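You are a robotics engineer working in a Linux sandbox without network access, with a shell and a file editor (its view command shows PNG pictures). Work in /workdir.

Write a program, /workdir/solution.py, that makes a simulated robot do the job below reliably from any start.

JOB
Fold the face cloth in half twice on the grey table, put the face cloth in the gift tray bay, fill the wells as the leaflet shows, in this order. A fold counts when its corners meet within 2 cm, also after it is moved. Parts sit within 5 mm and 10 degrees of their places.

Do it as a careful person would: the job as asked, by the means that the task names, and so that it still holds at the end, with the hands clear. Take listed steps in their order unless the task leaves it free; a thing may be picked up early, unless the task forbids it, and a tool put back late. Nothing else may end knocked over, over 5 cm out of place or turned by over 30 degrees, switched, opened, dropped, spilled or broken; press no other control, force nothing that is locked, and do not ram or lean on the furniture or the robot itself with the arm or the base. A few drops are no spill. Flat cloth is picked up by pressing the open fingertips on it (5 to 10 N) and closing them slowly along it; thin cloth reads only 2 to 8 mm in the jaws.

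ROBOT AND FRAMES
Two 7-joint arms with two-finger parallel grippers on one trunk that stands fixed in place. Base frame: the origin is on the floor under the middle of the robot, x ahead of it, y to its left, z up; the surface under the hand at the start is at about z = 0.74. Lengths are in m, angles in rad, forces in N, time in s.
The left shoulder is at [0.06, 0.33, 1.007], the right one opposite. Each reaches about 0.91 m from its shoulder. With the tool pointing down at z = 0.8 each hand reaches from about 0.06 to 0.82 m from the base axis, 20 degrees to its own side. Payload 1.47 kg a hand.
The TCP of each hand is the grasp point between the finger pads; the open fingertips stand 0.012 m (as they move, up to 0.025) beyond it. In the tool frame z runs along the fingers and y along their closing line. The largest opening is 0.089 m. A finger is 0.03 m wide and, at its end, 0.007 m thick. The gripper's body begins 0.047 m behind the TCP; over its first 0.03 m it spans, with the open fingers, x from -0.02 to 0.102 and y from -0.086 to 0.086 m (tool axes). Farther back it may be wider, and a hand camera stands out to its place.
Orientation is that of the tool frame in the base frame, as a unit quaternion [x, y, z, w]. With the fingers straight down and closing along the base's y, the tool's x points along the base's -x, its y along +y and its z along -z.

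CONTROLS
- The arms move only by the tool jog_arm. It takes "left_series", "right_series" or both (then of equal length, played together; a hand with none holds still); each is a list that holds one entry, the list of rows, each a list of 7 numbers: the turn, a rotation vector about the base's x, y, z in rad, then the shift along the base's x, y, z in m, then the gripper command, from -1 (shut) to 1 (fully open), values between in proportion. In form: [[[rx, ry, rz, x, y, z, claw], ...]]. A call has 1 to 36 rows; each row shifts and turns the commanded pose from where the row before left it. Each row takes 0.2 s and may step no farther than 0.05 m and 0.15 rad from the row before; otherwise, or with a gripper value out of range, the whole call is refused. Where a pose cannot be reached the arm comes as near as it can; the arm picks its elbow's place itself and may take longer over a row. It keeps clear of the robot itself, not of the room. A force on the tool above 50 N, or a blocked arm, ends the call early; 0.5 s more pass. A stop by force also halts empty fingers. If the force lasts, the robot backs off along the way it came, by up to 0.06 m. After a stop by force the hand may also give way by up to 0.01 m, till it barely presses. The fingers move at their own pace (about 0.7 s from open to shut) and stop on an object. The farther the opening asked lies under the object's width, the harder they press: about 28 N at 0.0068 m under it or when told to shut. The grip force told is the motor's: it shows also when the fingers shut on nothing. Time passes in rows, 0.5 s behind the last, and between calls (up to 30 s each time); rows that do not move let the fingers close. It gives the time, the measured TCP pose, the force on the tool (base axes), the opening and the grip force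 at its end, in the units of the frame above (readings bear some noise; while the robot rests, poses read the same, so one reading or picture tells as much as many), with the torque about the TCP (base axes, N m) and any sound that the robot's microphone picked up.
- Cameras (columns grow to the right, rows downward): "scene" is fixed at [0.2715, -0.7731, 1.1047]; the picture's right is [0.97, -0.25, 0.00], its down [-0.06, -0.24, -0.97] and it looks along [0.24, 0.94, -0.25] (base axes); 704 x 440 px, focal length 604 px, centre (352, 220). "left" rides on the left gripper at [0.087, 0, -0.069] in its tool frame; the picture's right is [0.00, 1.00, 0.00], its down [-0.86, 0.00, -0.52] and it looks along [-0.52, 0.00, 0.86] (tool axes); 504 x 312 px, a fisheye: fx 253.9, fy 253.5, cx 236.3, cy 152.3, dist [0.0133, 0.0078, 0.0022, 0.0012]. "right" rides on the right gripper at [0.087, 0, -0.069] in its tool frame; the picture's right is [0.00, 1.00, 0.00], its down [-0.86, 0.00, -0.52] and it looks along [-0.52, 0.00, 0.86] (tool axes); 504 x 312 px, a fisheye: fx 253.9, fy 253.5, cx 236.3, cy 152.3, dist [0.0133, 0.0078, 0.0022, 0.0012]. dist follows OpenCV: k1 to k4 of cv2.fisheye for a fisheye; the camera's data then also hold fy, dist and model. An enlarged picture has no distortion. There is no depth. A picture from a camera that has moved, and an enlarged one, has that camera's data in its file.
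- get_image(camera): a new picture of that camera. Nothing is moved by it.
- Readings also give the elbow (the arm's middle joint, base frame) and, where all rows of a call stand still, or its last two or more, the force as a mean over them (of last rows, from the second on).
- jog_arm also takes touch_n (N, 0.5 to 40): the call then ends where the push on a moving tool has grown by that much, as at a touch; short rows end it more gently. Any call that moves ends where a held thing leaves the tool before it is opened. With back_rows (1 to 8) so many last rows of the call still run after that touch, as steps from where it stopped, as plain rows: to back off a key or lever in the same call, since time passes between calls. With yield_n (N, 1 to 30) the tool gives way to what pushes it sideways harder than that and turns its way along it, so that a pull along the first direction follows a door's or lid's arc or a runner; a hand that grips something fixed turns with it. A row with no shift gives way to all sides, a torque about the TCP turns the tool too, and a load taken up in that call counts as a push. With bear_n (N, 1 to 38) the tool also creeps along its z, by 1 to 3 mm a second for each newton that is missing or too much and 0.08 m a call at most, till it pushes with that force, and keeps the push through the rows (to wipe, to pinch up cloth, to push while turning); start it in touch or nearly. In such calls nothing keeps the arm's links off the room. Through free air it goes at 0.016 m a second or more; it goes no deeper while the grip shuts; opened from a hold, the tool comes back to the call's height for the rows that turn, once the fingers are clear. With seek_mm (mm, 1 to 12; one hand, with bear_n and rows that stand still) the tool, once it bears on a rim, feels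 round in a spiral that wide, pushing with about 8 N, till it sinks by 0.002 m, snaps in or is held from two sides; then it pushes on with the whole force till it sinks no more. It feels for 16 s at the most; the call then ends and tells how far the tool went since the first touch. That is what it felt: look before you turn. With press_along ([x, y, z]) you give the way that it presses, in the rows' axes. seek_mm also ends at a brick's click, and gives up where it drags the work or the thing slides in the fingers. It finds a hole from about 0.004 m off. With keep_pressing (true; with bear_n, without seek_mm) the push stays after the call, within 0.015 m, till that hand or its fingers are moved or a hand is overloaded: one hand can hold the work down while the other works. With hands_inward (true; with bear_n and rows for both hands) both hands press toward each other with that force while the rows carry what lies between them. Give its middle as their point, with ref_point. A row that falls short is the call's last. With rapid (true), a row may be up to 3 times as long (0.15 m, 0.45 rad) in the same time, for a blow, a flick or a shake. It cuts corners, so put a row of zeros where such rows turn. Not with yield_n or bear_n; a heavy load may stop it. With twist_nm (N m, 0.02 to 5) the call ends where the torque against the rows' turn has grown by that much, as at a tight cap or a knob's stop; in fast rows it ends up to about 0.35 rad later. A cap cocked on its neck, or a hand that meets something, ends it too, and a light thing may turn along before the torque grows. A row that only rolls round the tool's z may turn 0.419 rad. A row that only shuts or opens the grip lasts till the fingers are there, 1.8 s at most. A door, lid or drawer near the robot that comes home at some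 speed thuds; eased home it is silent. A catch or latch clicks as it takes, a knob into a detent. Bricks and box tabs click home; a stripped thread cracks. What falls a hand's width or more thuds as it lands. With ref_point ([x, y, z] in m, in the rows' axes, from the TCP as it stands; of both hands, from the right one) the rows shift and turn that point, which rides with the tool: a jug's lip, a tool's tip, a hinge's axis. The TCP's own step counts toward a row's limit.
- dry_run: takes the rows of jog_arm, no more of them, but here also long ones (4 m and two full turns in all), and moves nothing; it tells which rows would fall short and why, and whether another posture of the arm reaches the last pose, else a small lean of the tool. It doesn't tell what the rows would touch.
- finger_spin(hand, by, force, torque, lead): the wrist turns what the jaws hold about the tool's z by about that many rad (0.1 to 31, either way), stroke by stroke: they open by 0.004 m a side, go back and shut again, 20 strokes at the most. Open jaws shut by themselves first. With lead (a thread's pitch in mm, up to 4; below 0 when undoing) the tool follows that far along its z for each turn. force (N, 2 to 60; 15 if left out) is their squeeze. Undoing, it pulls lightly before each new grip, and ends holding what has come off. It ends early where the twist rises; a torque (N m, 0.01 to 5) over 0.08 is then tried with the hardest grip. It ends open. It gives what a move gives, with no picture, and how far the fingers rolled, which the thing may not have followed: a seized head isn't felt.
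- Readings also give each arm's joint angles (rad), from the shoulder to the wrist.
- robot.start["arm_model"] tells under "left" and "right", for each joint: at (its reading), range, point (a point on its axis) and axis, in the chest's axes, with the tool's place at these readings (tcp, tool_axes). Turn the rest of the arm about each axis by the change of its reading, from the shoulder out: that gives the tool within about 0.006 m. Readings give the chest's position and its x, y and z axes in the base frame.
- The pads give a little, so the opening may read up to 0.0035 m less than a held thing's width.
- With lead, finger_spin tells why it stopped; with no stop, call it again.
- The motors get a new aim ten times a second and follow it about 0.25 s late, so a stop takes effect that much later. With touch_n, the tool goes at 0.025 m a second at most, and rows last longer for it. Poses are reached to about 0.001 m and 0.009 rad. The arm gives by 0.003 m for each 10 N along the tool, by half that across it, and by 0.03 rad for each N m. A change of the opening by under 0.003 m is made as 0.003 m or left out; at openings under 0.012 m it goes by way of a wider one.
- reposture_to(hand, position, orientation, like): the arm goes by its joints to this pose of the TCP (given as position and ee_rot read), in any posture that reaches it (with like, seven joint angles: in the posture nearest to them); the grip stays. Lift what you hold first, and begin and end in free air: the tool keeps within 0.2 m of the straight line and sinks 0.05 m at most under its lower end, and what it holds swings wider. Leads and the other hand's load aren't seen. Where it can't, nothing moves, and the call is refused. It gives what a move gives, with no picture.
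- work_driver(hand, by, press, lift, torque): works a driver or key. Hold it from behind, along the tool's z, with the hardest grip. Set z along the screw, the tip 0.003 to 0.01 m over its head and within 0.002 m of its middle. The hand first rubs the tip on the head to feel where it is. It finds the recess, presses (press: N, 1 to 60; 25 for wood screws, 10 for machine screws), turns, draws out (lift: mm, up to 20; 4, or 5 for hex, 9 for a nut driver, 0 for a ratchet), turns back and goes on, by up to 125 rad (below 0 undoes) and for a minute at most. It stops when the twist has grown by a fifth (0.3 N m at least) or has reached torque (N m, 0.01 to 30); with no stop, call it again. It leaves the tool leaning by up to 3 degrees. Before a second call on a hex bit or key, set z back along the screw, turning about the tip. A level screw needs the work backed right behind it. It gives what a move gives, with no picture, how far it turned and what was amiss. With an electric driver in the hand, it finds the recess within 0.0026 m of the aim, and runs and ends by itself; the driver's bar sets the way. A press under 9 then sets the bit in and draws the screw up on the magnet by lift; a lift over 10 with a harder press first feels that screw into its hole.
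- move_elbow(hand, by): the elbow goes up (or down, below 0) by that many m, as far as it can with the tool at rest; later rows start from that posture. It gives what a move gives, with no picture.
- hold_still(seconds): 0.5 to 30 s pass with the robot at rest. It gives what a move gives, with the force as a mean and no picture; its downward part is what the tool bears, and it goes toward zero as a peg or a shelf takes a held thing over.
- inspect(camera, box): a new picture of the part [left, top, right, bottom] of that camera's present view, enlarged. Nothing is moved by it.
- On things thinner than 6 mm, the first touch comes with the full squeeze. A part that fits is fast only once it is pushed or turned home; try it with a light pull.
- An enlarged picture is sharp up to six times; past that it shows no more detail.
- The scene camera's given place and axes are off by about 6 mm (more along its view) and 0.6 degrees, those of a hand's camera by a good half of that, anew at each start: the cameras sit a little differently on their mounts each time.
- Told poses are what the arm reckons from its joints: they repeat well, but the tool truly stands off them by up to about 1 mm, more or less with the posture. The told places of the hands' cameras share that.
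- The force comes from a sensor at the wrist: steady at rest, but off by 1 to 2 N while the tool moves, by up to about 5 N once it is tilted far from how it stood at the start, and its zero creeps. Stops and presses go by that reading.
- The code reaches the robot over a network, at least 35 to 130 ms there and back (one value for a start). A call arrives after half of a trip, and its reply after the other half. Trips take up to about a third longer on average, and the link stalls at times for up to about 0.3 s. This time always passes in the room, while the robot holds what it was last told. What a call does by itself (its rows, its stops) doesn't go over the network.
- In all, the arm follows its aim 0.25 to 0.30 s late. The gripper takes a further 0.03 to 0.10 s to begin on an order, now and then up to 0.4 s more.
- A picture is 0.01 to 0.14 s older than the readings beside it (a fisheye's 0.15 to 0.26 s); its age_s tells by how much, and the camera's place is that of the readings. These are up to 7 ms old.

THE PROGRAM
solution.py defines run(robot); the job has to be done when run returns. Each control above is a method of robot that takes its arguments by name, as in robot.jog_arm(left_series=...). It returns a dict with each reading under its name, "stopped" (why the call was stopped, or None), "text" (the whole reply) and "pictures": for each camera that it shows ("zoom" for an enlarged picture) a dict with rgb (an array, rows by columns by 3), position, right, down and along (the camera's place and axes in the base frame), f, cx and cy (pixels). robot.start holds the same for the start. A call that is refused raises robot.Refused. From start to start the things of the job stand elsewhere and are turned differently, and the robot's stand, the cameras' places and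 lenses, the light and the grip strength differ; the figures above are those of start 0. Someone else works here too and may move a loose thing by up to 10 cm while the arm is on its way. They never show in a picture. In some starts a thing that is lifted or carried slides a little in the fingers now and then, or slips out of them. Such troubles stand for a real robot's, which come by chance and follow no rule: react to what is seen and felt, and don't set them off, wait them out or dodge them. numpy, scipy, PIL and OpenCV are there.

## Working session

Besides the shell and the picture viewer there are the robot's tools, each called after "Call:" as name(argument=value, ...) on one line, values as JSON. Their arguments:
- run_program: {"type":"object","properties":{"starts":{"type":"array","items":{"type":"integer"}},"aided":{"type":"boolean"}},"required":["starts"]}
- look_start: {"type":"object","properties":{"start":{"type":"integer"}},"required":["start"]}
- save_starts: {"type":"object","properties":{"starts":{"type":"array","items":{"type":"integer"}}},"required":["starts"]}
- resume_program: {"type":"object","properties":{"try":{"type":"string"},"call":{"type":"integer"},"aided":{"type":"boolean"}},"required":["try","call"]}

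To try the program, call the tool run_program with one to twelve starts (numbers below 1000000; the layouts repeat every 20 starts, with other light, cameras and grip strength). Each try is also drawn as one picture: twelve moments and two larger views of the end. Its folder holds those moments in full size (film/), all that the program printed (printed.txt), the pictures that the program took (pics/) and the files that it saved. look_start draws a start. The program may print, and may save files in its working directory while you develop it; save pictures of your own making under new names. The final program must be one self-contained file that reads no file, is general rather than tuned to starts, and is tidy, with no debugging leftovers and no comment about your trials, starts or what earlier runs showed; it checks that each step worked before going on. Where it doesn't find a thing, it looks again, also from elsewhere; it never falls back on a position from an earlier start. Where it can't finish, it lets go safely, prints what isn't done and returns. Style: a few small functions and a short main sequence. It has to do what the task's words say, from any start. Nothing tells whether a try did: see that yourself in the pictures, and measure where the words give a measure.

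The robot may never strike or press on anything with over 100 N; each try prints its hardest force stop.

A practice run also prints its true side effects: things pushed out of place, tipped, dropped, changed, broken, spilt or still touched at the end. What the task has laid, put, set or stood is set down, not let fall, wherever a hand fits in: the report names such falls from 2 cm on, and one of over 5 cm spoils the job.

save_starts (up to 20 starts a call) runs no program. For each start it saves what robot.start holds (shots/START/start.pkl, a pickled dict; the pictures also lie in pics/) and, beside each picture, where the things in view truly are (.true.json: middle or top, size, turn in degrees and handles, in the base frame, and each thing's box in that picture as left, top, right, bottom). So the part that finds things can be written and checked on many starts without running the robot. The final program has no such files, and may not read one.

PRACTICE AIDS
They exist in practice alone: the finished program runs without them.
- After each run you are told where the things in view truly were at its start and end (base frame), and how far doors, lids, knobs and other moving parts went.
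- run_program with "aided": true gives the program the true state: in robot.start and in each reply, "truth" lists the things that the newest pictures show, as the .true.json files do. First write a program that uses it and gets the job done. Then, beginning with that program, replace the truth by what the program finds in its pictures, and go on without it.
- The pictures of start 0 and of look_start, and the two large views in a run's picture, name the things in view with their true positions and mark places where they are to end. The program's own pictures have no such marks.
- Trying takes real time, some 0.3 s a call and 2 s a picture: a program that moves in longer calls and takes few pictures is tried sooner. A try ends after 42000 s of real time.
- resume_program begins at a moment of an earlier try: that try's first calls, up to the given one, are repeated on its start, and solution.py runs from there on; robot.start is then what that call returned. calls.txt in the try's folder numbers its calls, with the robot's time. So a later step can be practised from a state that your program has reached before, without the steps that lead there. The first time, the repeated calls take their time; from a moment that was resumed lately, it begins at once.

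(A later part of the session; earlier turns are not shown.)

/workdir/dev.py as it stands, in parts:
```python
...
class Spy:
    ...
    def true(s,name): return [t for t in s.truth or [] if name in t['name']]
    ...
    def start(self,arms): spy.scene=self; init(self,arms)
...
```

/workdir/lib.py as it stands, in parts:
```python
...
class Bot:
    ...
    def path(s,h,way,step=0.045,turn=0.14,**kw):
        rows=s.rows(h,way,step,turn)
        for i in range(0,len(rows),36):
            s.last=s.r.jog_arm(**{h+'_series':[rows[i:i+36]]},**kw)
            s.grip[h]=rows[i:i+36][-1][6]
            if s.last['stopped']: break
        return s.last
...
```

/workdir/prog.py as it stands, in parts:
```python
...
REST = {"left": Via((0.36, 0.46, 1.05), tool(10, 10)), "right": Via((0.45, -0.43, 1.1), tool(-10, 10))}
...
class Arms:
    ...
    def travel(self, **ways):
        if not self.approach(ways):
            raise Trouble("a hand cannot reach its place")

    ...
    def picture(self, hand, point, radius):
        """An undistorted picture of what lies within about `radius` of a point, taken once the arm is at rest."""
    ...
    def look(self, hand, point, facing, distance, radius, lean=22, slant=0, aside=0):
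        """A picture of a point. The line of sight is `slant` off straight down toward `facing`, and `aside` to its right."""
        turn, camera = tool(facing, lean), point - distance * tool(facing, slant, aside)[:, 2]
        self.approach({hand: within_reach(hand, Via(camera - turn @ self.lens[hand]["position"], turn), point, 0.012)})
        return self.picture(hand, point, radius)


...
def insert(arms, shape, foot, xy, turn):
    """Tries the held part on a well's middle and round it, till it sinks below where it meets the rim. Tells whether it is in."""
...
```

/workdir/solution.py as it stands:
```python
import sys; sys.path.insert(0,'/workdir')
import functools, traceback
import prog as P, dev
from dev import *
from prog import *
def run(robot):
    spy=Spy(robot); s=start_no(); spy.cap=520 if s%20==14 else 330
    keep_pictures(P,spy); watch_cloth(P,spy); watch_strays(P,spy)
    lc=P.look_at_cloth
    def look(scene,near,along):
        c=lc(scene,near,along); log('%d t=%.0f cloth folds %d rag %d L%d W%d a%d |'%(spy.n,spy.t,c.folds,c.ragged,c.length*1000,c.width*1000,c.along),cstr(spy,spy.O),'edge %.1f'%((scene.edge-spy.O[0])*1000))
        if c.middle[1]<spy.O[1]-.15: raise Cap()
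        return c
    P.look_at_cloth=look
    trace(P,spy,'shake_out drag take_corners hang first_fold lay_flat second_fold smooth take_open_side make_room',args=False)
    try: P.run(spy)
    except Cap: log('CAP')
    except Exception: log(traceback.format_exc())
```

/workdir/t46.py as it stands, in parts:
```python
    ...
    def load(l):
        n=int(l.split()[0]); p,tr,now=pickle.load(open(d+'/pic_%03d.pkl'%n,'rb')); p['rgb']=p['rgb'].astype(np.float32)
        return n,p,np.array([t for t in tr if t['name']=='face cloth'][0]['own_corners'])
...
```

Call:
run_program(starts=[54,74,94,174,141,143,146,147,150,152,156,159], aided=true)

```text
start 54: the program ran to its end; ended at 431 s after 293 calls; force stops 0; side effects: none; picture: runs/033_start54/film.png
truly, at the start (base frame, m): face cloth middle [0.553, 0.189, 0.772], its own corners [[0.578, 0.255, 0.743], [0.504, 0.194, 0.743], [0.539, 0.093, 0.743], [0.658, 0.201, 0.747]], 25% lying open; grey table top [0.709, 0.161, 0.74], turned -90.0 degrees; gift tray bay top [0.626, -0.059, 0.744], turned -90.0 degrees; yellow guest soap middle [0.476, -0.069, 0.752], turned 111.0 degrees; orange guest soap middle [0.39, -0.091, 0.752], turned 90.0 degrees; red guest soap middle [0.445, 0.015, 0.752], turned -143.0 degrees; purple guest soap middle [0.483, -0.287, 0.752], turned 118.0 degrees; blue guest soap middle [0.391, -0.21, 0.752], turned -103.0 degrees; green guest soap middle [0.451, -0.157, 0.752], turned 92.0 degrees; bath oil vial middle [0.366, -0.035, 0.774], turned -174.0 degrees; bath oil vial middle [0.407, -0.265, 0.774], turned -51.0 degrees; lip balm stick middle [0.393, 0.009, 0.772], turned 87.0 degrees; lip balm stick middle [0.466, -0.233, 0.772], turned -18.0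 degrees; yellow soap strip middle [0.599, -0.386, 0.747], turned -1.0 degrees; purple soap strip middle [0.599, -0.43, 0.747], turned 0.0 degrees; gift tray middle [0.626, -0.137, 0.752], turned -90.0 degrees
truly, at the end (base frame, m): face cloth middle [0.626, -0.063, 0.756], its own corners [[0.686, 0.005, 0.752], [0.687, 0.007, 0.768], [0.691, -0.004, 0.768], [0.692, -0.001, 0.747]], 26% lying open; grey table top [0.709, 0.161, 0.74], turned -90.0 degrees; gift tray bay top [0.626, -0.059, 0.744], turned -90.0 degrees; yellow guest soap middle [0.476, -0.069, 0.752], turned 111.0 degrees; orange guest soap middle [0.39, -0.091, 0.752], turned 90.0 degrees; red guest soap middle [0.445, 0.015, 0.752], turned -143.0 degrees; purple guest soap middle [0.37, -0.15, 0.752], turned 88.0 degrees; blue guest soap middle [0.391, -0.21, 0.752], turned -103.0 degrees; green guest soap middle [0.484, -0.211, 0.752], turned 92.0 degrees; bath oil vial middle [0.366, -0.035, 0.774], turned -174.0 degrees; bath oil vial middle [0.444, -0.126, 0.774], turned -32.0 degrees; lip balm stick middle [0.393, 0.009, 0.772], turned 87.0 degrees; lip balm stick middle [0.444, -0.279, 0.772], turned 99.0 degrees; lip balm stick middle [0.417, -0.038, 0.772], turned -19.0 degrees; gift tray middle [0.626, -0.137, 0.752], turned -90.0 degrees; purple soap strip middle [0.599, -0.43, 0.747], turned 0.0 degrees

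start 74: the program ran to its end; ended at 441 s after 299 calls; force stops 0; side effects: none; picture: runs/033_start74/film.png
truly, at the start (base frame, m): face cloth middle [0.553, 0.189, 0.772], its own corners [[0.578, 0.255, 0.743], [0.504, 0.194, 0.743], [0.539, 0.093, 0.743], [0.658, 0.201, 0.747]], 25% lying open; grey table top [0.709, 0.161, 0.74], turned -90.0 degrees; gift tray bay top [0.626, -0.059, 0.744], turned -90.0 degrees; yellow guest soap middle [0.476, -0.069, 0.752], turned 111.0 degrees; orange guest soap middle [0.39, -0.091, 0.752], turned 90.0 degrees; red guest soap middle [0.445, 0.015, 0.752], turned -143.0 degrees; purple guest soap middle [0.483, -0.287, 0.752], turned 118.0 degrees; blue guest soap middle [0.391, -0.21, 0.752], turned -103.0 degrees; green guest soap middle [0.451, -0.157, 0.752], turned 92.0 degrees; bath oil vial middle [0.366, -0.035, 0.774], turned -174.0 degrees; bath oil vial middle [0.407, -0.265, 0.774], turned -51.0 degrees; lip balm stick middle [0.393, 0.009, 0.772], turned 87.0 degrees; lip balm stick middle [0.466, -0.233, 0.772], turned -18.0 degrees; gift tray middle [0.626, -0.137, 0.752], turned -90.0 degrees; yellow soap strip middle [0.599, -0.386, 0.747], turned -1.0 degrees; purple soap strip middle [0.599, -0.43, 0.747], turned 0.0 degrees
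truly, at the end (base frame, m): face cloth middle [0.629, -0.059, 0.757], its own corners [[0.69, 0.008, 0.752], [0.689, 0.014, 0.765], [0.69, 0.005, 0.768], [0.694, 0.0, 0.747]], 26% lying open; grey table top [0.709, 0.161, 0.74], turned -90.0 degrees; gift tray bay top [0.626, -0.059, 0.744], turned -90.0 degrees; yellow guest soap middle [0.476, -0.069, 0.752], turned 111.0 degrees; orange guest soap middle [0.39, -0.091, 0.752], turned 90.0 degrees; red guest soap middle [0.445, 0.015, 0.752], turned -143.0 degrees; purple guest soap middle [0.37, -0.151, 0.752], turned -153.0 degrees; blue guest soap middle [0.391, -0.21, 0.752], turned -103.0 degrees; green guest soap middle [0.482, -0.211, 0.752], turned 92.0 degrees; bath oil vial middle [0.366, -0.035, 0.774], turned -174.0 degrees; bath oil vial middle [0.445, -0.128, 0.774], turned -26.0 degrees; lip balm stick middle [0.393, 0.009, 0.772], turned 87.0 degrees; lip balm stick middle [0.445, -0.277, 0.772], turned 127.0 degrees; lip balm stick middle [0.418, -0.038, 0.772], turned -18.0 degrees; gift tray middle [0.626, -0.137, 0.752], turned -90.0 degrees; purple soap strip middle [0.599, -0.43, 0.747], turned 0.0 degrees

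start 94: the program ran to its end; ended at 398 s after 273 calls; force stops 0; side effects: none; picture: runs/033_start94/film.png
truly, at the start (base frame, m): face cloth middle [0.553, 0.189, 0.772], its own corners [[0.578, 0.255, 0.743], [0.504, 0.194, 0.743], [0.539, 0.093, 0.743], [0.658, 0.2, 0.747]], 25% lying open; grey table top [0.709, 0.161, 0.74], turned -90.0 degrees; gift tray bay top [0.626, -0.06, 0.744], turned -90.0 degrees; yellow guest soap middle [0.476, -0.069, 0.752], turned 111.0 degrees; orange guest soap middle [0.39, -0.091, 0.752], turned 90.0 degrees; red guest soap middle [0.445, 0.015, 0.752], turned -143.0 degrees; purple guest soap middle [0.483, -0.287, 0.752], turned 118.0 degrees; blue guest soap middle [0.391, -0.21, 0.752], turned -103.0 degrees; green guest soap middle [0.451, -0.157, 0.752], turned 92.0 degrees; bath oil vial middle [0.366, -0.035, 0.774], turned -174.0 degrees; bath oil vial middle [0.407, -0.266, 0.774], turned -51.0 degrees; lip balm stick middle [0.393, 0.009, 0.772], turned 87.0 degrees; lip balm stick middle [0.466, -0.233, 0.772], turned -18.0 degrees; yellow soap strip middle [0.599, -0.386, 0.747], turned -1.0 degrees; purple soap strip middle [0.599, -0.43, 0.747], turned 0.0 degrees; green soap strip middle [0.599, -0.473, 0.747], turned 1.0 degrees
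truly, at the end (base frame, m): face cloth middle [0.626, -0.055, 0.757], its own corners [[0.688, 0.008, 0.747], [0.693, 0.006, 0.768], [0.688, 0.019, 0.761], [0.68, 0.014, 0.754]], 27% lying open; grey table top [0.709, 0.161, 0.74], turned -90.0 degrees; gift tray bay top [0.626, -0.06, 0.744], turned -90.0 degrees; yellow guest soap middle [0.476, -0.069, 0.752], turned 111.0 degrees; orange guest soap middle [0.39, -0.091, 0.752], turned 90.0 degrees; red guest soap middle [0.445, 0.015, 0.752], turned -143.0 degrees; purple guest soap middle [0.371, -0.15, 0.752], turned 87.0 degrees; blue guest soap middle [0.391, -0.21, 0.752], turned -103.0 degrees; green guest soap middle [0.483, -0.211, 0.752], turned 93.0 degrees; bath oil vial middle [0.366, -0.035, 0.774], turned -174.0 degrees; bath oil vial middle [0.446, -0.125, 0.774], turned -62.0 degrees; lip balm stick middle [0.393, 0.009, 0.772], turned 87.0 degrees; lip balm stick middle [0.446, -0.28, 0.772], turned 73.0 degrees; lip balm stick middle [0.418, -0.04, 0.772], turned -18.0 degrees; gift tray middle [0.626, -0.137, 0.752], turned -90.0 degrees; purple soap strip middle [0.599, -0.43, 0.747], turned 0.0 degrees

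start 174: the program ran to its end; ended at 520 s after 343 calls; force stops 0; side effects: none; picture: runs/033_start174/film.png
truly, at the start (base frame, m): face cloth middle [0.553, 0.189, 0.772], its own corners [[0.578, 0.255, 0.743], [0.504, 0.194, 0.743], [0.539, 0.093, 0.743], [0.658, 0.201, 0.747]], 25% lying open; grey table top [0.709, 0.161, 0.74], turned -90.0 degrees; gift tray bay top [0.626, -0.059, 0.744], turned -90.0 degrees; yellow guest soap middle [0.476, -0.069, 0.752], turned 111.0 degrees; orange guest soap middle [0.39, -0.091, 0.752], turned 90.0 degrees; red guest soap middle [0.445, 0.015, 0.752], turned -143.0 degrees; purple guest soap middle [0.483, -0.287, 0.752], turned 118.0 degrees; blue guest soap middle [0.391, -0.21, 0.752], turned -103.0 degrees; green guest soap middle [0.451, -0.157, 0.752], turned 92.0 degrees; bath oil vial middle [0.366, -0.035, 0.774], turned -174.0 degrees; bath oil vial middle [0.407, -0.265, 0.774], turned -51.0 degrees; lip balm stick middle [0.393, 0.009, 0.772], turned 87.0 degrees; lip balm stick middle [0.466, -0.233, 0.772], turned -18.0 degrees; gift tray middle [0.626, -0.137, 0.752], turned -90.0 degrees; yellow soap strip middle [0.599, -0.386, 0.747], turned -1.0 degrees; purple soap strip middle [0.599, -0.43, 0.747], turned 0.0 degrees
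truly, at the end (base frame, m): face cloth middle [0.626, -0.055, 0.757], its own corners [[0.691, 0.005, 0.747], [0.693, 0.006, 0.769], [0.689, 0.019, 0.762], [0.686, 0.01, 0.75]], 26% lying open; grey table top [0.709, 0.161, 0.74], turned -90.0 degrees; gift tray bay top [0.626, -0.059, 0.744], turned -90.0 degrees; yellow guest soap middle [0.476, -0.069, 0.752], turned 111.0 degrees; orange guest soap middle [0.39, -0.091, 0.752], turned 90.0 degrees; red guest soap middle [0.445, 0.015, 0.752], turned -143.0 degrees; purple guest soap middle [0.369, -0.149, 0.752], turned 88.0 degrees; blue guest soap middle [0.391, -0.21, 0.752], turned -103.0 degrees; green guest soap middle [0.483, -0.211, 0.752], turned 92.0 degrees; bath oil vial middle [0.366, -0.035, 0.774], turned -174.0 degrees; bath oil vial middle [0.445, -0.126, 0.774], turned -27.0 degrees; lip balm stick middle [0.393, 0.009, 0.772], turned 87.0 degrees; lip balm stick middle [0.442, -0.277, 0.772], turned -34.0 degrees; lip balm stick middle [0.418, -0.038, 0.772], turned -18.0 degrees; gift tray middle [0.626, -0.137, 0.752], turned -90.0 degrees; purple soap strip middle [0.599, -0.43, 0.747], turned 0.0 degrees

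start 141: the program ran to its end; ended at 176 s after 106 calls; force stops 0; side effects: none; picture: runs/033_start141/film.png
truly, at the start (base frame, m): face cloth middle [0.66, 0.234, 0.76], its own corners [[0.676, 0.307, 0.743], [0.604, 0.244, 0.743], [0.636, 0.093, 0.743], [0.762, 0.294, 0.744]], 36% lying open; grey table top [0.809, 0.211, 0.74], turned -90.0 degrees; gift tray bay top [0.726, -0.009, 0.744], turned -90.0 degrees; yellow guest soap middle [0.579, 0.034, 0.752], turned 156.0 degrees; orange guest soap middle [0.525, -0.276, 0.752], turned 79.0 degrees; red guest soap middle [0.568, 0.101, 0.752], turned -31.0 degrees; purple guest soap middle [0.497, 0.105, 0.752], turned -23.0 degrees; blue guest soap middle [0.516, -0.14, 0.752], turned 87.0 degrees; green guest soap middle [0.54, -0.044, 0.752], turned -143.0 degrees; bath oil vial middle [0.569, -0.222, 0.774], turned 165.0 degrees; bath oil vial middle [0.47, -0.245, 0.774], turned 148.0 degrees; lip balm stick middle [0.568, -0.128, 0.772], turned 81.0 degrees; lip balm stick middle [0.463, -0.183, 0.772], turned -126.0 degrees; lip balm stick middle [0.463, -0.071, 0.772], turned 82.0 degrees
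truly, at the end (base frame, m): face cloth middle [0.725, -0.005, 0.756], its own corners [[0.786, 0.061, 0.748], [0.784, 0.056, 0.767], [0.785, 0.069, 0.762], [0.782, 0.071, 0.755]], 26% lying open; grey table top [0.809, 0.211, 0.74], turned -90.0 degrees; gift tray bay top [0.726, -0.009, 0.744], turned -90.0 degrees; yellow guest soap middle [0.579, 0.034, 0.752], turned 156.0 degrees; orange guest soap middle [0.525, -0.276, 0.752], turned 79.0 degrees; red guest soap middle [0.568, 0.101, 0.752], turned -31.0 degrees; purple guest soap middle [0.497, 0.105, 0.752], turned -23.0 degrees; blue guest soap middle [0.516, -0.14, 0.752], turned 87.0 degrees; green guest soap middle [0.54, -0.044, 0.752], turned -143.0 degrees; bath oil vial middle [0.569, -0.222, 0.774], turned 165.0 degrees; bath oil vial middle [0.47, -0.245, 0.774], turned 148.0 degrees; lip balm stick middle [0.568, -0.128, 0.772], turned 81.0 degrees; lip balm stick middle [0.463, -0.183, 0.772], turned -126.0 degrees; lip balm stick middle [0.463, -0.071, 0.772], turned 82.0 degrees; gift tray middle [0.726, -0.087, 0.752], turned -90.0 degrees; gift leaflet middle [0.965, 0.047, 0.873], turned -85.0 degrees

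start 143: the program ran to its end; ended at 205 s after 116 calls; force stops 0; side effects: none; picture: runs/033_start143/film.png
truly, at the start (base frame, m): face cloth middle [0.61, 0.384, 0.76], its own corners [[0.626, 0.457, 0.743], [0.554, 0.394, 0.743], [0.586, 0.243, 0.743], [0.712, 0.444, 0.744]], 36% lying open; grey table top [0.759, 0.361, 0.74], turned -90.0 degrees; gift tray bay top [0.676, 0.141, 0.744], turned -90.0 degrees; yellow guest soap middle [0.463, 0.241, 0.752], turned -67.0 degrees; orange guest soap middle [0.444, -0.084, 0.752], turned -134.0 degrees; red guest soap middle [0.509, 0.168, 0.752], turned 169.0 degrees; purple guest soap middle [0.524, 0.06, 0.752], turned 170.0 degrees; blue guest soap middle [0.428, 0.052, 0.752], turned -47.0 degrees; green guest soap middle [0.528, 0.244, 0.752], turned -91.0 degrees; bath oil vial middle [0.411, 0.139, 0.774], turned 178.0 degrees; bath oil vial middle [0.436, -0.019, 0.774], turned 98.0 degrees; lip balm stick middle [0.4, 0.233, 0.772], turned -170.0 degrees; lip balm stick middle [0.442, 0.181, 0.772], turned -96.0 degrees; lip balm stick middle [0.479, -0.017, 0.772], turned 16.0 degrees; yellow soap strip middle [0.649, -0.186, 0.747], turned -1.0 degrees; gift tray middle [0.676, 0.063, 0.752], turned -90.0 degrees
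truly, at the end (base frame, m): face cloth middle [0.678, 0.146, 0.756], its own corners [[0.744, 0.207, 0.749], [0.738, 0.204, 0.767], [0.741, 0.216, 0.764], [0.738, 0.216, 0.757]], 26% lying open; grey table top [0.759, 0.361, 0.74], turned -90.0 degrees; gift tray bay top [0.676, 0.141, 0.744], turned -90.0 degrees; yellow guest soap middle [0.463, 0.241, 0.752], turned -67.0 degrees; orange guest soap middle [0.444, -0.084, 0.752], turned -134.0 degrees; red guest soap middle [0.509, 0.168, 0.752], turned 169.0 degrees; purple guest soap middle [0.524, 0.06, 0.752], turned 170.0 degrees; blue guest soap middle [0.428, 0.052, 0.752], turned -47.0 degrees; green guest soap middle [0.528, 0.244, 0.752], turned -91.0 degrees; bath oil vial middle [0.411, 0.139, 0.774], turned 178.0 degrees; bath oil vial middle [0.436, -0.019, 0.774], turned 98.0 degrees; lip balm stick middle [0.469, 0.117, 0.772], turned -170.0 degrees; lip balm stick middle [0.442, 0.181, 0.772], turned -96.0 degrees; lip balm stick middle [0.479, -0.017, 0.772], turned 16.0 degrees; gift tray middle [0.676, 0.063, 0.752], turned -90.0 degrees; gift leaflet middle [0.903, 0.093, 0.873], turned -88.0 degrees

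start 146: the program ran to its end; ended at 197 s after 113 calls; force stops 0; side effects: none; picture: runs/033_start146/film.png
truly, at the start (base frame, m): face cloth middle [0.66, 0.334, 0.76], its own corners [[0.676, 0.407, 0.743], [0.604, 0.344, 0.743], [0.636, 0.192, 0.743], [0.762, 0.394, 0.744]], 36% lying open; grey table top [0.809, 0.311, 0.74], turned -90.0 degrees; gift tray bay top [0.726, 0.09, 0.744], turned -90.0 degrees; yellow guest soap middle [0.476, 0.134, 0.752], turned 97.0 degrees; orange guest soap middle [0.54, 0.046, 0.752], turned -81.0 degrees; red guest soap middle [0.571, 0.127, 0.752], turned -24.0 degrees; purple guest soap middle [0.586, -0.137, 0.752], turned -163.0 degrees; blue guest soap middle [0.459, -0.031, 0.752], turned 6.0 degrees; green guest soap middle [0.557, -0.02, 0.752], turned -103.0 degrees; bath oil vial middle [0.53, -0.085, 0.774], turned 2.0 degrees; bath oil vial middle [0.457, -0.142, 0.774], turned 156.0 degrees; lip balm stick middle [0.555, 0.197, 0.772], turned 36.0 degrees; lip balm stick middle [0.511, -0.165, 0.772], turned -50.0 degrees; lip balm stick middle [0.462, 0.083, 0.772], turned -50.0 degrees; yellow soap strip middle [0.699, -0.236, 0.747], turned -1.0 degrees; gift tray middle [0.726, 0.013, 0.752], turned -90.0 degrees
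truly, at the end (base frame, m): face cloth middle [0.725, 0.093, 0.756], its own corners [[0.79, 0.156, 0.748], [0.793, 0.148, 0.767], [0.789, 0.162, 0.763], [0.784, 0.164, 0.756]], 26% lying open; grey table top [0.809, 0.311, 0.74], turned -90.0 degrees; gift tray bay top [0.726, 0.09, 0.744], turned -90.0 degrees; yellow guest soap middle [0.476, 0.134, 0.752], turned 97.0 degrees; orange guest soap middle [0.54, 0.046, 0.752], turned -81.0 degrees; red guest soap middle [0.571, 0.127, 0.752], turned -24.0 degrees; purple guest soap middle [0.586, -0.137, 0.752], turned -163.0 degrees; blue guest soap middle [0.459, -0.031, 0.752], turned 6.0 degrees; green guest soap middle [0.557, -0.02, 0.752], turned -103.0 degrees; bath oil vial middle [0.53, -0.085, 0.774], turned 2.0 degrees; bath oil vial middle [0.457, -0.142, 0.774], turned 156.0 degrees; lip balm stick middle [0.526, 0.168, 0.772], turned 30.0 degrees; lip balm stick middle [0.511, -0.165, 0.772], turned -50.0 degrees; lip balm stick middle [0.462, 0.083, 0.772], turned -50.0 degrees; gift tray middle [0.726, 0.013, 0.752], turned -90.0 degrees; blue soap strip middle [0.699, -0.41, 0.747], turned 0.0 degrees

start 147: the program ran to its end; ended at 170 s after 103 calls; force stops 0; side effects: none; picture: runs/033_start147/film.png
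truly, at the start (base frame, m): face cloth middle [0.56, 0.284, 0.76], its own corners [[0.576, 0.357, 0.743], [0.504, 0.294, 0.743], [0.536, 0.142, 0.743], [0.662, 0.344, 0.744]], 36% lying open; grey table top [0.709, 0.261, 0.74], turned -90.0 degrees; gift tray bay top [0.626, 0.04, 0.744], turned -90.0 degrees; yellow guest soap middle [0.475, 0.143, 0.752], turned -92.0 degrees; orange guest soap middle [0.374, -0.003, 0.752], turned -148.0 degrees; red guest soap middle [0.407, 0.144, 0.752], turned 48.0 degrees; purple guest soap middle [0.473, -0.158, 0.752], turned 107.0 degrees; blue guest soap middle [0.41, -0.125, 0.752], turned 88.0 degrees; green guest soap middle [0.479, 0.007, 0.752], turned 90.0 degrees; bath oil vial middle [0.424, 0.071, 0.774], turned -85.0 degrees; bath oil vial middle [0.365, -0.183, 0.774], turned 40.0 degrees; lip balm stick middle [0.459, -0.042, 0.772], turned 154.0 degrees; lip balm stick middle [0.43, 0.016, 0.772], turned -109.0 degrees; lip balm stick middle [0.4, -0.076, 0.772], turned 54.0 degrees; gift tray middle [0.626, -0.037, 0.752], turned -90.0 degrees; yellow soap strip middle [0.599, -0.286, 0.747], turned -1.0 degrees
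truly, at the end (base frame, m): face cloth middle [0.628, 0.042, 0.757], its own corners [[0.69, 0.109, 0.747], [0.692, 0.102, 0.767], [0.687, 0.116, 0.763], [0.682, 0.116, 0.756]], 26% lying open; grey table top [0.709, 0.261, 0.74], turned -90.0 degrees; gift tray bay top [0.626, 0.04, 0.744], turned -90.0 degrees; yellow guest soap middle [0.475, 0.143, 0.752], turned -92.0 degrees; orange guest soap middle [0.374, -0.003, 0.752], turned -148.0 degrees; red guest soap middle [0.407, 0.144, 0.752], turned 48.0 degrees; purple guest soap middle [0.473, -0.158, 0.752], turned 107.0 degrees; blue guest soap middle [0.41, -0.125, 0.752], turned 88.0 degrees; green guest soap middle [0.479, 0.007, 0.752], turned 90.0 degrees; bath oil vial middle [0.424, 0.071, 0.774], turned -85.0 degrees; bath oil vial middle [0.365, -0.183, 0.774], turned 40.0 degrees; lip balm stick middle [0.459, -0.042, 0.772], turned 154.0 degrees; lip balm stick middle [0.43, 0.016, 0.772], turned -109.0 degrees; lip balm stick middle [0.4, -0.076, 0.772], turned 54.0 degrees; gift tray middle [0.626, -0.037, 0.752], turned -90.0 degrees; orange soap strip middle [0.599, -0.417, 0.747], turned -1.0 degrees

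start 150: the program ran to its end; ended at 204 s after 123 calls; force stops 0; side effects: none; picture: runs/033_start150/film.png
truly, at the start (base frame, m): face cloth middle [0.51, 0.234, 0.76], its own corners [[0.526, 0.307, 0.743], [0.454, 0.244, 0.743], [0.486, 0.093, 0.743], [0.612, 0.294, 0.744]], 36% lying open; grey table top [0.659, 0.211, 0.74], turned -90.0 degrees; gift tray bay top [0.576, -0.009, 0.744], turned -90.0 degrees; yellow guest soap middle [0.422, 0.025, 0.752], turned 76.0 degrees; orange guest soap middle [0.343, 0.006, 0.752], turned -145.0 degrees; red guest soap middle [0.357, 0.084, 0.752], turned 97.0 degrees; purple guest soap middle [0.422, -0.217, 0.752], turned -167.0 degrees; blue guest soap middle [0.359, -0.186, 0.752], turned 91.0 degrees; green guest soap middle [0.365, -0.107, 0.752], turned 85.0 degrees; bath oil vial middle [0.442, 0.105, 0.774], turned 73.0 degrees; bath oil vial middle [0.405, -0.052, 0.774], turned -52.0 degrees; lip balm stick middle [0.307, 0.151, 0.772], turned 24.0 degrees; lip balm stick middle [0.305, -0.262, 0.772], turned 177.0 degrees; lip balm stick middle [0.303, -0.137, 0.772], turned -89.0 degrees; yellow soap strip middle [0.549, -0.336, 0.747], turned -1.0 degrees; gift tray middle [0.576, -0.087, 0.752], turned -90.0 degrees
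truly, at the end (base frame, m): face cloth middle [0.572, -0.003, 0.757], its own corners [[0.634, 0.06, 0.748], [0.637, 0.059, 0.767], [0.634, 0.072, 0.761], [0.628, 0.067, 0.752]], 27% lying open; grey table top [0.659, 0.211, 0.74], turned -90.0 degrees; gift tray bay top [0.576, -0.009, 0.744], turned -90.0 degrees; yellow guest soap middle [0.422, 0.025, 0.752], turned 76.0 degrees; orange guest soap middle [0.343, 0.006, 0.752], turned -145.0 degrees; red guest soap middle [0.357, 0.084, 0.752], turned 97.0 degrees; purple guest soap middle [0.422, -0.217, 0.752], turned -167.0 degrees; blue guest soap middle [0.359, -0.186, 0.752], turned 91.0 degrees; green guest soap middle [0.365, -0.107, 0.752], turned 85.0 degrees; bath oil vial middle [0.322, -0.055, 0.774], turned 73.0 degrees; bath oil vial middle [0.405, -0.052, 0.774], turned -52.0 degrees; lip balm stick middle [0.431, -0.104, 0.772], turned 39.0 degrees; lip balm stick middle [0.305, -0.262, 0.772], turned 177.0 degrees; lip balm stick middle [0.303, -0.137, 0.772], turned -89.0 degrees; gift tray middle [0.576, -0.087, 0.752], turned -90.0 degrees; green soap strip middle [0.549, -0.423, 0.747], turned 1.0 degrees

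start 152: the program ran to its end; ended at 177 s after 113 calls; force stops 0; side effects: none; picture: runs/033_start152/film.png
truly, at the start (base frame, m): face cloth middle [0.56, 0.234, 0.76], its own corners [[0.576, 0.307, 0.743], [0.504, 0.244, 0.743], [0.536, 0.093, 0.743], [0.662, 0.294, 0.744]], 36% lying open; grey table top [0.709, 0.211, 0.74], turned -90.0 degrees; gift tray bay top [0.626, -0.009, 0.744], turned -90.0 degrees; yellow guest soap middle [0.473, 0.093, 0.752], turned 48.0 degrees; orange guest soap middle [0.435, -0.038, 0.752], turned 85.0 degrees; red guest soap middle [0.399, 0.079, 0.752], turned 90.0 degrees; purple guest soap middle [0.446, 0.02, 0.752], turned 174.0 degrees; blue guest soap middle [0.392, -0.149, 0.752], turned -87.0 degrees; green guest soap middle [0.478, -0.152, 0.752], turned 115.0 degrees; bath oil vial middle [0.363, -0.008, 0.774], turned 147.0 degrees; bath oil vial middle [0.445, -0.232, 0.774], turned -108.0 degrees; lip balm stick middle [0.351, 0.077, 0.772], turned -33.0 degrees; lip balm stick middle [0.378, -0.235, 0.772], turned -155.0 degrees; lip balm stick middle [0.362, -0.101, 0.772], turned 166.0 degrees; gift tray middle [0.626, -0.087, 0.752], turned -90.0 degrees; yellow soap strip middle [0.599, -0.336, 0.747], turned -1.0 degrees
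truly, at the end (base frame, m): face cloth middle [0.626, -0.005, 0.756], its own corners [[0.685, 0.064, 0.748], [0.691, 0.052, 0.767], [0.687, 0.068, 0.763], [0.686, 0.068, 0.757]], 26% lying open; grey table top [0.709, 0.211, 0.74], turned -90.0 degrees; gift tray bay top [0.626, -0.009, 0.744], turned -90.0 degrees; yellow guest soap middle [0.473, 0.093, 0.752], turned 48.0 degrees; orange guest soap middle [0.435, -0.038, 0.752], turned 85.0 degrees; red guest soap middle [0.399, 0.079, 0.752], turned 90.0 degrees; purple guest soap middle [0.446, 0.02, 0.752], turned 174.0 degrees; blue guest soap middle [0.392, -0.149, 0.752], turned -87.0 degrees; green guest soap middle [0.478, -0.152, 0.752], turned 115.0 degrees; bath oil vial middle [0.363, -0.008, 0.774], turned 147.0 degrees; bath oil vial middle [0.445, -0.232, 0.774], turned -108.0 degrees; lip balm stick middle [0.477, -0.085, 0.772], turned -33.0 degrees; lip balm stick middle [0.378, -0.235, 0.772], turned -155.0 degrees; lip balm stick middle [0.362, -0.101, 0.772], turned 166.0 degrees; gift tray middle [0.626, -0.087, 0.752], turned -90.0 degrees; green soap strip middle [0.599, -0.423, 0.747], turned 1.0 degrees

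start 156: the program ran to its end; ended at 179 s after 116 calls; force stops 0; side effects: none; picture: runs/033_start156/film.png
truly, at the start (base frame, m): face cloth middle [0.51, 0.334, 0.76], its own corners [[0.526, 0.407, 0.743], [0.454, 0.344, 0.743], [0.486, 0.193, 0.743], [0.612, 0.394, 0.744]], 36% lying open; grey table top [0.659, 0.311, 0.74], turned -90.0 degrees; gift tray bay top [0.576, 0.091, 0.744], turned -90.0 degrees; yellow guest soap middle [0.423, 0.162, 0.752], turned -26.0 degrees; orange guest soap middle [0.419, 0.073, 0.752], turned 154.0 degrees; red guest soap middle [0.346, 0.123, 0.752], turned 100.0 degrees; purple guest soap middle [0.43, -0.136, 0.752], turned 94.0 degrees; blue guest soap middle [0.327, -0.055, 0.752], turned -40.0 degrees; green guest soap middle [0.329, -0.128, 0.752], turned -83.0 degrees; bath oil vial middle [0.3, 0.176, 0.774], turned -123.0 degrees; bath oil vial middle [0.441, -0.059, 0.774], turned -50.0 degrees; lip balm stick middle [0.385, -0.019, 0.772], turned 168.0 degrees; lip balm stick middle [0.363, 0.037, 0.772], turned -24.0 degrees; lip balm stick middle [0.313, 0.002, 0.772], turned -119.0 degrees; yellow soap strip middle [0.549, -0.236, 0.747], turned -1.0 degrees; purple soap strip middle [0.549, -0.28, 0.747], turned 0.0 degrees
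truly, at the end (base frame, m): face cloth middle [0.576, 0.088, 0.757], its own corners [[0.637, 0.155, 0.747], [0.64, 0.146, 0.767], [0.64, 0.161, 0.762], [0.636, 0.159, 0.755]], 26% lying open; grey table top [0.659, 0.311, 0.74], turned -90.0 degrees; gift tray bay top [0.576, 0.091, 0.744], turned -90.0 degrees; yellow guest soap middle [0.423, 0.162, 0.752], turned -26.0 degrees; orange guest soap middle [0.419, 0.073, 0.752], turned 154.0 degrees; red guest soap middle [0.346, 0.123, 0.752], turned 100.0 degrees; purple guest soap middle [0.43, -0.136, 0.752], turned 94.0 degrees; blue guest soap middle [0.327, -0.055, 0.752], turned -40.0 degrees; green guest soap middle [0.329, -0.128, 0.752], turned -83.0 degrees; bath oil vial middle [0.319, 0.068, 0.774], turned -123.0 degrees; bath oil vial middle [0.441, -0.059, 0.774], turned -50.0 degrees; lip balm stick middle [0.385, -0.019, 0.772], turned 168.0 degrees; lip balm stick middle [0.363, 0.037, 0.772], turned -24.0 degrees; lip balm stick middle [0.313, 0.002, 0.772], turned -119.0 degrees; gift tray middle [0.576, 0.013, 0.752], turned -90.0 degrees; blue soap strip middle [0.549, -0.41, 0.747], turned 0.0 degrees

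start 159: the program ran to its end; ended at 195 s after 123 calls; force stops 0; side effects: none; picture: runs/033_start159/film.png
truly, at the start (base frame, m): face cloth middle [0.56, 0.334, 0.76], its own corners [[0.576, 0.407, 0.743], [0.504, 0.344, 0.743], [0.536, 0.192, 0.743], [0.662, 0.394, 0.744]], 36% lying open; grey table top [0.709, 0.311, 0.74], turned -90.0 degrees; gift tray bay top [0.626, 0.09, 0.744], turned -90.0 degrees; yellow guest soap middle [0.464, 0.094, 0.752], turned 76.0 degrees; orange guest soap middle [0.403, 0.067, 0.752], turned 85.0 degrees; red guest soap middle [0.362, 0.191, 0.752], turned -151.0 degrees; purple guest soap middle [0.487, -0.084, 0.752], turned 104.0 degrees; blue guest soap middle [0.343, -0.005, 0.752], turned 61.0 degrees; green guest soap middle [0.427, -0.013, 0.752], turned 97.0 degrees; bath oil vial middle [0.379, 0.122, 0.774], turned 147.0 degrees; bath oil vial middle [0.364, -0.104, 0.774], turned 82.0 degrees; lip balm stick middle [0.451, 0.15, 0.772], turned -87.0 degrees; lip balm stick middle [0.476, 0.302, 0.772], turned -79.0 degrees; lip balm stick middle [0.458, 0.202, 0.772], turned -67.0 degrees; yellow soap strip middle [0.599, -0.236, 0.747], turned -1.0 degrees; purple soap strip middle [0.599, -0.28, 0.747], turned 0.0 degrees
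truly, at the end (base frame, m): face cloth middle [0.624, 0.091, 0.757], its own corners [[0.687, 0.148, 0.747], [0.684, 0.155, 0.765], [0.69, 0.165, 0.76], [0.687, 0.156, 0.754]], 27% lying open; grey table top [0.709, 0.311, 0.74], turned -90.0 degrees; gift tray bay top [0.626, 0.09, 0.744], turned -90.0 degrees; yellow guest soap middle [0.464, 0.094, 0.752], turned 76.0 degrees; orange guest soap middle [0.403, 0.067, 0.752], turned 85.0 degrees; red guest soap middle [0.362, 0.191, 0.752], turned -151.0 degrees; purple guest soap middle [0.487, -0.084, 0.752], turned 104.0 degrees; blue guest soap middle [0.343, -0.005, 0.752], turned 61.0 degrees; green guest soap middle [0.427, -0.013, 0.752], turned 97.0 degrees; bath oil vial middle [0.379, 0.122, 0.774], turned 147.0 degrees; bath oil vial middle [0.364, -0.104, 0.774], turned 82.0 degrees; lip balm stick middle [0.451, 0.15, 0.772], turned -87.0 degrees; lip balm stick middle [0.422, -0.078, 0.772], turned -124.0 degrees; lip balm stick middle [0.474, 0.031, 0.772], turned -52.0 degrees; gift tray middle [0.626, 0.013, 0.752], turned -90.0 degrees; blue soap strip middle [0.599, -0.41, 0.747], turned 0.0 degrees
```

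```bash
cd /workdir; python t43.py 033; for s in 54 74 94 174; do echo == $s; cut -c1-150 runs/033_start$s/log.txt | grep -v "pic \|lower\|sight_stray\|settled\|grip\|set_down"; done
```

```text
033 141  L285 W138 a 95 BL ( 70,133) BR ( 58,-144) Lf ( -7,  7) R (  9, 13) w [9.6] | BLmv (  2,-11) top ( -4,  4) 3rd (  0, 12) 2nd ( -5,  8) | end ( -2, -5) ( -1,  8) ( -4, 10) 15
033 143  L285 W138 a 94 BL ( 66,134) BR ( 58,-143) Lf ( -8,  6) R (  8, 14) w [10.5] | BLmv (  2,-15) top ( -5,  1) 3rd (  1,  8) 2nd ( -8,  7) | end ( -6, -3) ( -3,  9) ( -6,  9) 12
033 146  L284 W139 a 93 BL ( 67,134) BR ( 63,-142) Lf ( -5,  2) R (  4, 11) w [10.9] | BLmv (  0,-14) top (  4, -1) 3rd (  4,  8) 2nd ( -4,  4) | end (  3, -8) ( -1,  6) ( -6,  8) 18
033 147  L282 W139 a 94 BL ( 67,137) BR ( 63,-140) Lf ( -7,  3) R (  4,  9) w [10.5] | BLmv (  0,-15) top (  1, -1) 3rd (  2,  8) 2nd ( -6,  5) | end (  2, -7) ( -3,  7) ( -8,  7) 17
033 150  L279 W136 a 96 BL ( 67,137) BR ( 60,-141) Lf (-11,  4) R (  7, 11) w [8.8] | BLmv (  2,-19) top ( -1,  6) 3rd (  2, 12) 2nd (-10,  5) | end (  3, -1) (  0, 12) ( -6,  7) 13
033 152  L280 W140 a 92 BL ( 66,137) BR ( 63,-139) Lf ( -3,  1) R (  2,  6) w [10.6] | BLmv (  2,-13) top (  1, -2) 3rd (  1,  9) 2nd ( -2,  3) | end (  6,-12) (  2,  4) (  1,  4) 17
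033 156  L287 W141 a 94 BL ( 70,133) BR ( 64,-142) Lf ( -5,  3) R (  6,  8) w [11.6] | BLmv (  0,-12) top ( -1,  1) 3rd (  3, 10) 2nd ( -4,  3) | end (  3, -9) (  3,  6) ( -1,  4) 15
033 159  L286 W140 a 96 BL ( 67,132) BR ( 60,-143) Lf ( -3,  4) R (  9, 10) w [10.4] | BLmv (  2,-15) top ( -5, 10) 3rd (  4, 17) 2nd ( -3,  5) | end ( -3,  7) (  3, 17) (  0,  8) 17
033 174  L277 W137 a 93 BL ( 68,139) BR ( 64,-138) Lf ( -4,  1) R (  1,  8) w [10.7] | BLmv (  0,-17) top ( -4,  4) 3rd ( -1, 13) 2nd ( -4,  1) | end ( -7, -3) (-16, -2) ( -2, -4) 16
033 54   L280 W138 a 91 BL ( 66,137) BR ( 65,-138) Lf ( -2,  1) R (  1,  6) w [10.8] | BLmv (  4,-15) top (  1,  1) 3rd (  3, 10) 2nd ( -2,  2) | end ( -1, -3) ( -5,  8) ( -6,  6) 12
033 74   L277 W138 a 88 BL ( 67,138) BR ( 64,-140) Lf ( -4,  3) R ( -0, 11) w [10.8] | BLmv (  3,-19) top ( -3,  5) 3rd (  1, 12) 2nd ( -3,  4) | end ( -4,  5) ( -5, 14) ( -4,  8) 15
033 94   L284 W139 a 93 BL ( 69,133) BR ( 67,-142) Lf (-10,  2) R ( -1, 10) w [10.7] | BLmv ( -1,-13) top (  4,  4) 3rd (  4, 13) 2nd ( -8,  2) | end (  5, -2) (  0, 11) ( -8,  6) 15
== 54
REPOSTURE 17 right
36 t=47 cloth folds 0 rag 1 L174 W155 a62 | -131,94,3 -205,33,3 -170,-68,3 -51,40,7 open 0.25 top 80 edge -374.0
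REPOSTURE 47 right
65 t=90.8 drag  -> [0.4029 0.2703]
68 t=94 cloth folds 0 rag 1 L192 W173 a89 | -315,200,13 -359,107,3 -235,22,3 -189,200,7 open 0.34 top 61 edge -374.0
154-162 t=228 move_aside [ 0.4431 -0.2797] TURN
174-181 t=255 tip_over facing 90
69-193 t=266 tidy_up filled 0 missing []
214 t=299.5 make_room  -> [0.4252 0.285 ]
217 t=302 cloth folds 0 rag 1 L192 W174 a88 | -315,200,13 -359,107,3 -235,22,3 -189,200,7 open 0.34 top 61 edge -374.0
229 t=318.1 take_corners  -> True
231 t=321.6 hang  -> 0.1625
233 t=329.7 lay_flat  -> None
237 t=335 cloth folds 0 rag 1 L275 W241 a101 | -153,209,4 -95,-60,3 -269,-19,10 -325,158,9 open 0.84 top 39 edge -374.0
249 t=351.2 take_corners  -> True
251 t=355.8 hang  -> 0.2274
259 t=368.1 first_fold  -> True
263 t=373 cloth folds 1 rag 0 L279 W137 a90 | -228,236,9 -223,-34,8 -224,-40,3 -226,235,3 open 0.51 top 18 edge -374.0
269 t=385.9 second_fold  -> None
272 t=389 cloth folds 2 rag 0 L144 W144 a89 | at -222,223: -2,-1,8 3,7,22 1,-2,24 0,-3,3 SPREAD 10/21 open 0.27 top 34 edge -374.0
280 t=402 cloth folds 2 rag 0 L146 W143 a-180 | at -399,437: 2,-2,1 -9,1,14 2,2,19 4,-1,-5 SPREAD 13/24 open 0.27 top 32 edge -374.0
287 t=415.6 take_open_side  -> True
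293 t=431 cloth folds 2 rag 0 L150 W144 a92 | at -20,-159: -3,3,12 -2,5,28 2,-6,28 3,-3,7 SPREAD 11/23 open 0.26 top 36 edge -374.0
CAP
== 74
33 t=42 cloth folds 0 rag 1 L171 W154 a61 | -131,94,3 -205,33,3 -170,-68,3 -51,40,7 open 0.25 top 80 edge -374.3
REPOSTURE 44 right
62 t=87.8 drag  -> [0.4013 0.272 ]
65 t=91 cloth folds 0 rag 1 L183 W175 a85 | -312,202,6 -360,105,4 -233,22,3 -186,203,7 open 0.35 top 61 edge -374.3
151-159 t=228 move_aside [ 0.4437 -0.2786] TURN
171-178 t=252 tip_over facing 90
66-190 t=262 tidy_up filled 0 missing []
211 t=296.5 make_room  -> [0.4245 0.2896]
214 t=299 cloth folds 0 rag 1 L184 W175 a85 | -312,202,6 -360,105,4 -233,22,3 -186,203,7 open 0.35 top 61 edge -374.3
226 t=315.2 take_corners  -> True
228 t=318.7 hang  -> 0.1590
230 t=326.0 lay_flat  -> None
234 t=332 cloth folds 0 rag 1 L272 W270 a96 | -134,185,3 -95,-87,3 -277,1,8 -400,150,2 open 0.90 top 33 edge -374.3
240 t=343.3 drag  -> [0.4947 0.3329]
243 t=346 cloth folds 0 rag 0 L282 W263 a69 | -110,199,3 -220,-56,3 -396,66,-83 -350,313,7 open 0.91 top 11 edge -374.3
255 t=361.0 take_corners  -> True
257 t=365.4 hang  -> 0.2272
265 t=379.0 first_fold  -> True
269 t=384 cloth folds 1 rag 0 L277 W137 a87 | -212,235,8 -223,-34,8 -223,-45,3 -208,232,3 open 0.51 top 19 edge -374.3
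275 t=397.2 second_fold  -> None
278 t=400 cloth folds 2 rag 0 L145 W141 a86 | at -207,218: -2,-1,7 2,7,21 -2,0,24 1,-5,3 SPREAD 12/21 open 0.27 top 32 edge -374.3
286 t=413 cloth folds 2 rag 0 L145 W141 a-180 | at -400,440: 3,-2,1 -8,1,15 0,0,20 7,1,-3 SPREAD 15/24 open 0.28 top 32 edge -374.3
293 t=425.1 take_open_side  -> True
299 t=441 cloth folds 2 rag 0 L150 W143 a92 | at -18,-154: -1,1,12 -2,7,25 -1,-2,28 3,-7,7 SPREAD 14/23 open 0.26 top 36 edge -374.3
CAP
== 94
REPOSTURE 17 right
36 t=49 cloth folds 0 rag 1 L174 W156 a61 | -131,94,3 -205,33,3 -170,-68,3 -51,39,7 open 0.25 top 80 edge -374.3
REPOSTURE 47 right
65 t=92.1 drag  -> [0.4017 0.2734]
68 t=95 cloth folds 0 rag 1 L188 W197 a79 | -320,205,3 -367,111,4 -229,16,3 -193,216,7 open 0.40 top 58 edge -374.3
154-162 t=229 move_aside [ 0.443  -0.2792] TURN
174-181 t=255 tip_over facing 91
69-193 t=267 tidy_up filled 0 missing []
214 t=299.5 make_room  -> [0.427  0.2979]
217 t=302 cloth folds 0 rag 1 L187 W199 a78 | -320,205,3 -367,111,4 -229,16,3 -193,216,7 open 0.40 top 58 edge -374.3
229 t=317.1 take_corners  -> True
231 t=323.2 hang  -> 0.2355
239 t=335.7 first_fold  -> True
243 t=341 cloth folds 1 rag 0 L284 W138 a92 | -228,265,3 -217,-10,3 -219,0,10 -238,267,14 open 0.52 top 20 edge -374.3
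249 t=354.4 second_fold  -> None
252 t=357 cloth folds 2 rag 0 L148 W145 a90 | at -228,257: 0,-5,3 4,-1,24 3,8,18 -8,-3,9 SPREAD 15/21 open 0.28 top 34 edge -374.3
260 t=370 cloth folds 2 rag 0 L148 W143 a-180 | at -400,438: 5,1,-1 0,5,18 -9,3,10 2,-8,3 SPREAD 15/20 open 0.28 top 32 edge -374.3
267 t=382.0 take_open_side  -> True
273 t=398 cloth folds 2 rag 0 L152 W148 a91 | at -22,-149: 1,-4,7 6,-6,28 1,7,21 -7,2,14 SPREAD 15/21 open 0.27 top 36 edge -374.3
CAP
== 174
33 t=49 cloth folds 0 rag 1 L172 W154 a62 | -131,94,3 -205,33,3 -170,-68,3 -51,40,7 open 0.25 top 80 edge -373.8
REPOSTURE 44 right
62 t=95.2 drag  -> [0.4022 0.2707]
65 t=98 cloth folds 0 rag 1 L188 W167 a87 | -311,202,5 -353,103,3 -227,23,3 -186,200,7 open 0.34 top 63 edge -373.8
LOST 157 h64 after 4.3 of 30 rows at [-201 -220   52] w0.0 stopped in row 17 (right hand): the held thing left the tool; the comm
   part balm [-19  86 -75] tilt 90
151-160 t=234 move_aside [ 0.5079 -0.0584] TURN
181-189 t=274 move_aside [ 0.4432 -0.278 ] TURN
201-208 t=302 tip_over facing 90
66-220 t=312 tidy_up filled 0 missing []
241 t=346.2 make_room  -> [0.4285 0.2869]
244 t=349 cloth folds 0 rag 1 L188 W167 a87 | -311,202,5 -353,103,3 -227,23,3 -186,200,7 open 0.34 top 63 edge -373.8
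256 t=365.1 take_corners  -> True
258 t=368.7 hang  -> 0.1553
260 t=375.4 lay_flat  -> None
264 t=381 cloth folds 0 rag 1 L268 W255 a95 | -140,172,3 -112,-73,3 -284,-24,11 -392,153,5 open 0.82 top 30 edge -373.8
276 t=395.9 take_corners  -> True
278 t=401.4 hang  -> 0.2516
282 t=409.0 first_fold  -> False
284 t=417.6 lay_flat  -> None
288 t=423 cloth folds 0 rag 0 L272 W272 a97 | -406,249,-19 -376,-20,10 -102,13,3 -140,287,7 open 1.00 top 10 edge -373.8
300 t=440.2 take_corners  -> True
302 t=445.0 hang  -> 0.2295
310 t=458.2 first_fold  -> True
314 t=463 cloth folds 1 rag 0 L277 W137 a92 | -223,247,3 -214,-30,3 -213,-22,10 -227,248,13 open 0.52 top 18 edge -373.8
320 t=476.2 second_fold  -> None
323 t=479 cloth folds 2 rag 0 L145 W142 a92 | at -224,234: 2,-4,3 -2,0,26 0,9,22 -2,-3,8 SPREAD 13/23 open 0.27 top 33 edge -373.8
331 t=492 cloth folds 2 rag 0 L145 W140 a-181 | at -397,441: 6,2,-2 -1,-1,23 -10,0,15 4,-2,3 SPREAD 16/26 open 0.27 top 32 edge -373.8
338 t=504.4 take_open_side  -> True
CAP
```

```bash
cd /workdir; ls shots shots/1 shots/1/pics; python - <<'E'
import json,glob
for s in range(20):
    out=[]
    for f in sorted(glob.glob('shots/%d/pics/*.true.json'%s)):
        t=json.load(open(f)); t=t if isinstance(t,list) else t.get('things',t)
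        for x in t:
            if 'leaflet' in x['name']: out.append((f.split('_')[-1][:5],x.get('box'),x.get('centre'),x.get('yaw')))
    print(s,out)
E
cat runs/013_start2/solution.py | grep -n leaflet
```

```text
shots:
0
1
10
11
12
13
14
15
16
17
18
19
2
3
4
5
6
7
8
9

shots/1:
pics
start.pkl

shots/1/pics:
000_left.json
000_left.png
000_left.true.json
000_right.json
000_right.png
000_right.true.json
000_scene.json
000_scene.png
000_scene.true.json
0 []
1 []
2 []
3 []
4 []
5 []
6 []
7 []
8 []
9 []
10 []
11 []
12 []
13 []
14 []
15 []
16 []
17 []
18 []
19 []
16:    go(None,view_pose(O+[0.12,-0.2],-179,0.35,-50)); keep(b,'right','r_leaflet')
```

```bash
cd /workdir; cat > solution.py <<'E'
import sys; sys.path.insert(0,'/workdir')
import prog as P, dev, cv2
from dev import *
from prog import *
def run(robot):
    arms=Arms(robot); O=np.array([t for t in robot.start['truth'] if t['name']=='grey table'][0]['top'][:2])
    arms.travel(left=REST['left'])
    r=arms.look('right',np.array([O[0]+.15,O[1]-.22,.87]),10,.38,.3,lean=65,slant=60)
    t=[t for t in robot.get_image(camera='right')['truth'] if 'leaflet' in t['name']]
    r=arms.picture('right',np.array(t[0]['centre']),.16)
    cv2.imwrite('leaflet.png',np.clip(np.nan_to_num(r['rgb']),0,255).astype(np.uint8)[:,:,::-1])
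E
```

```text
(no output)
```

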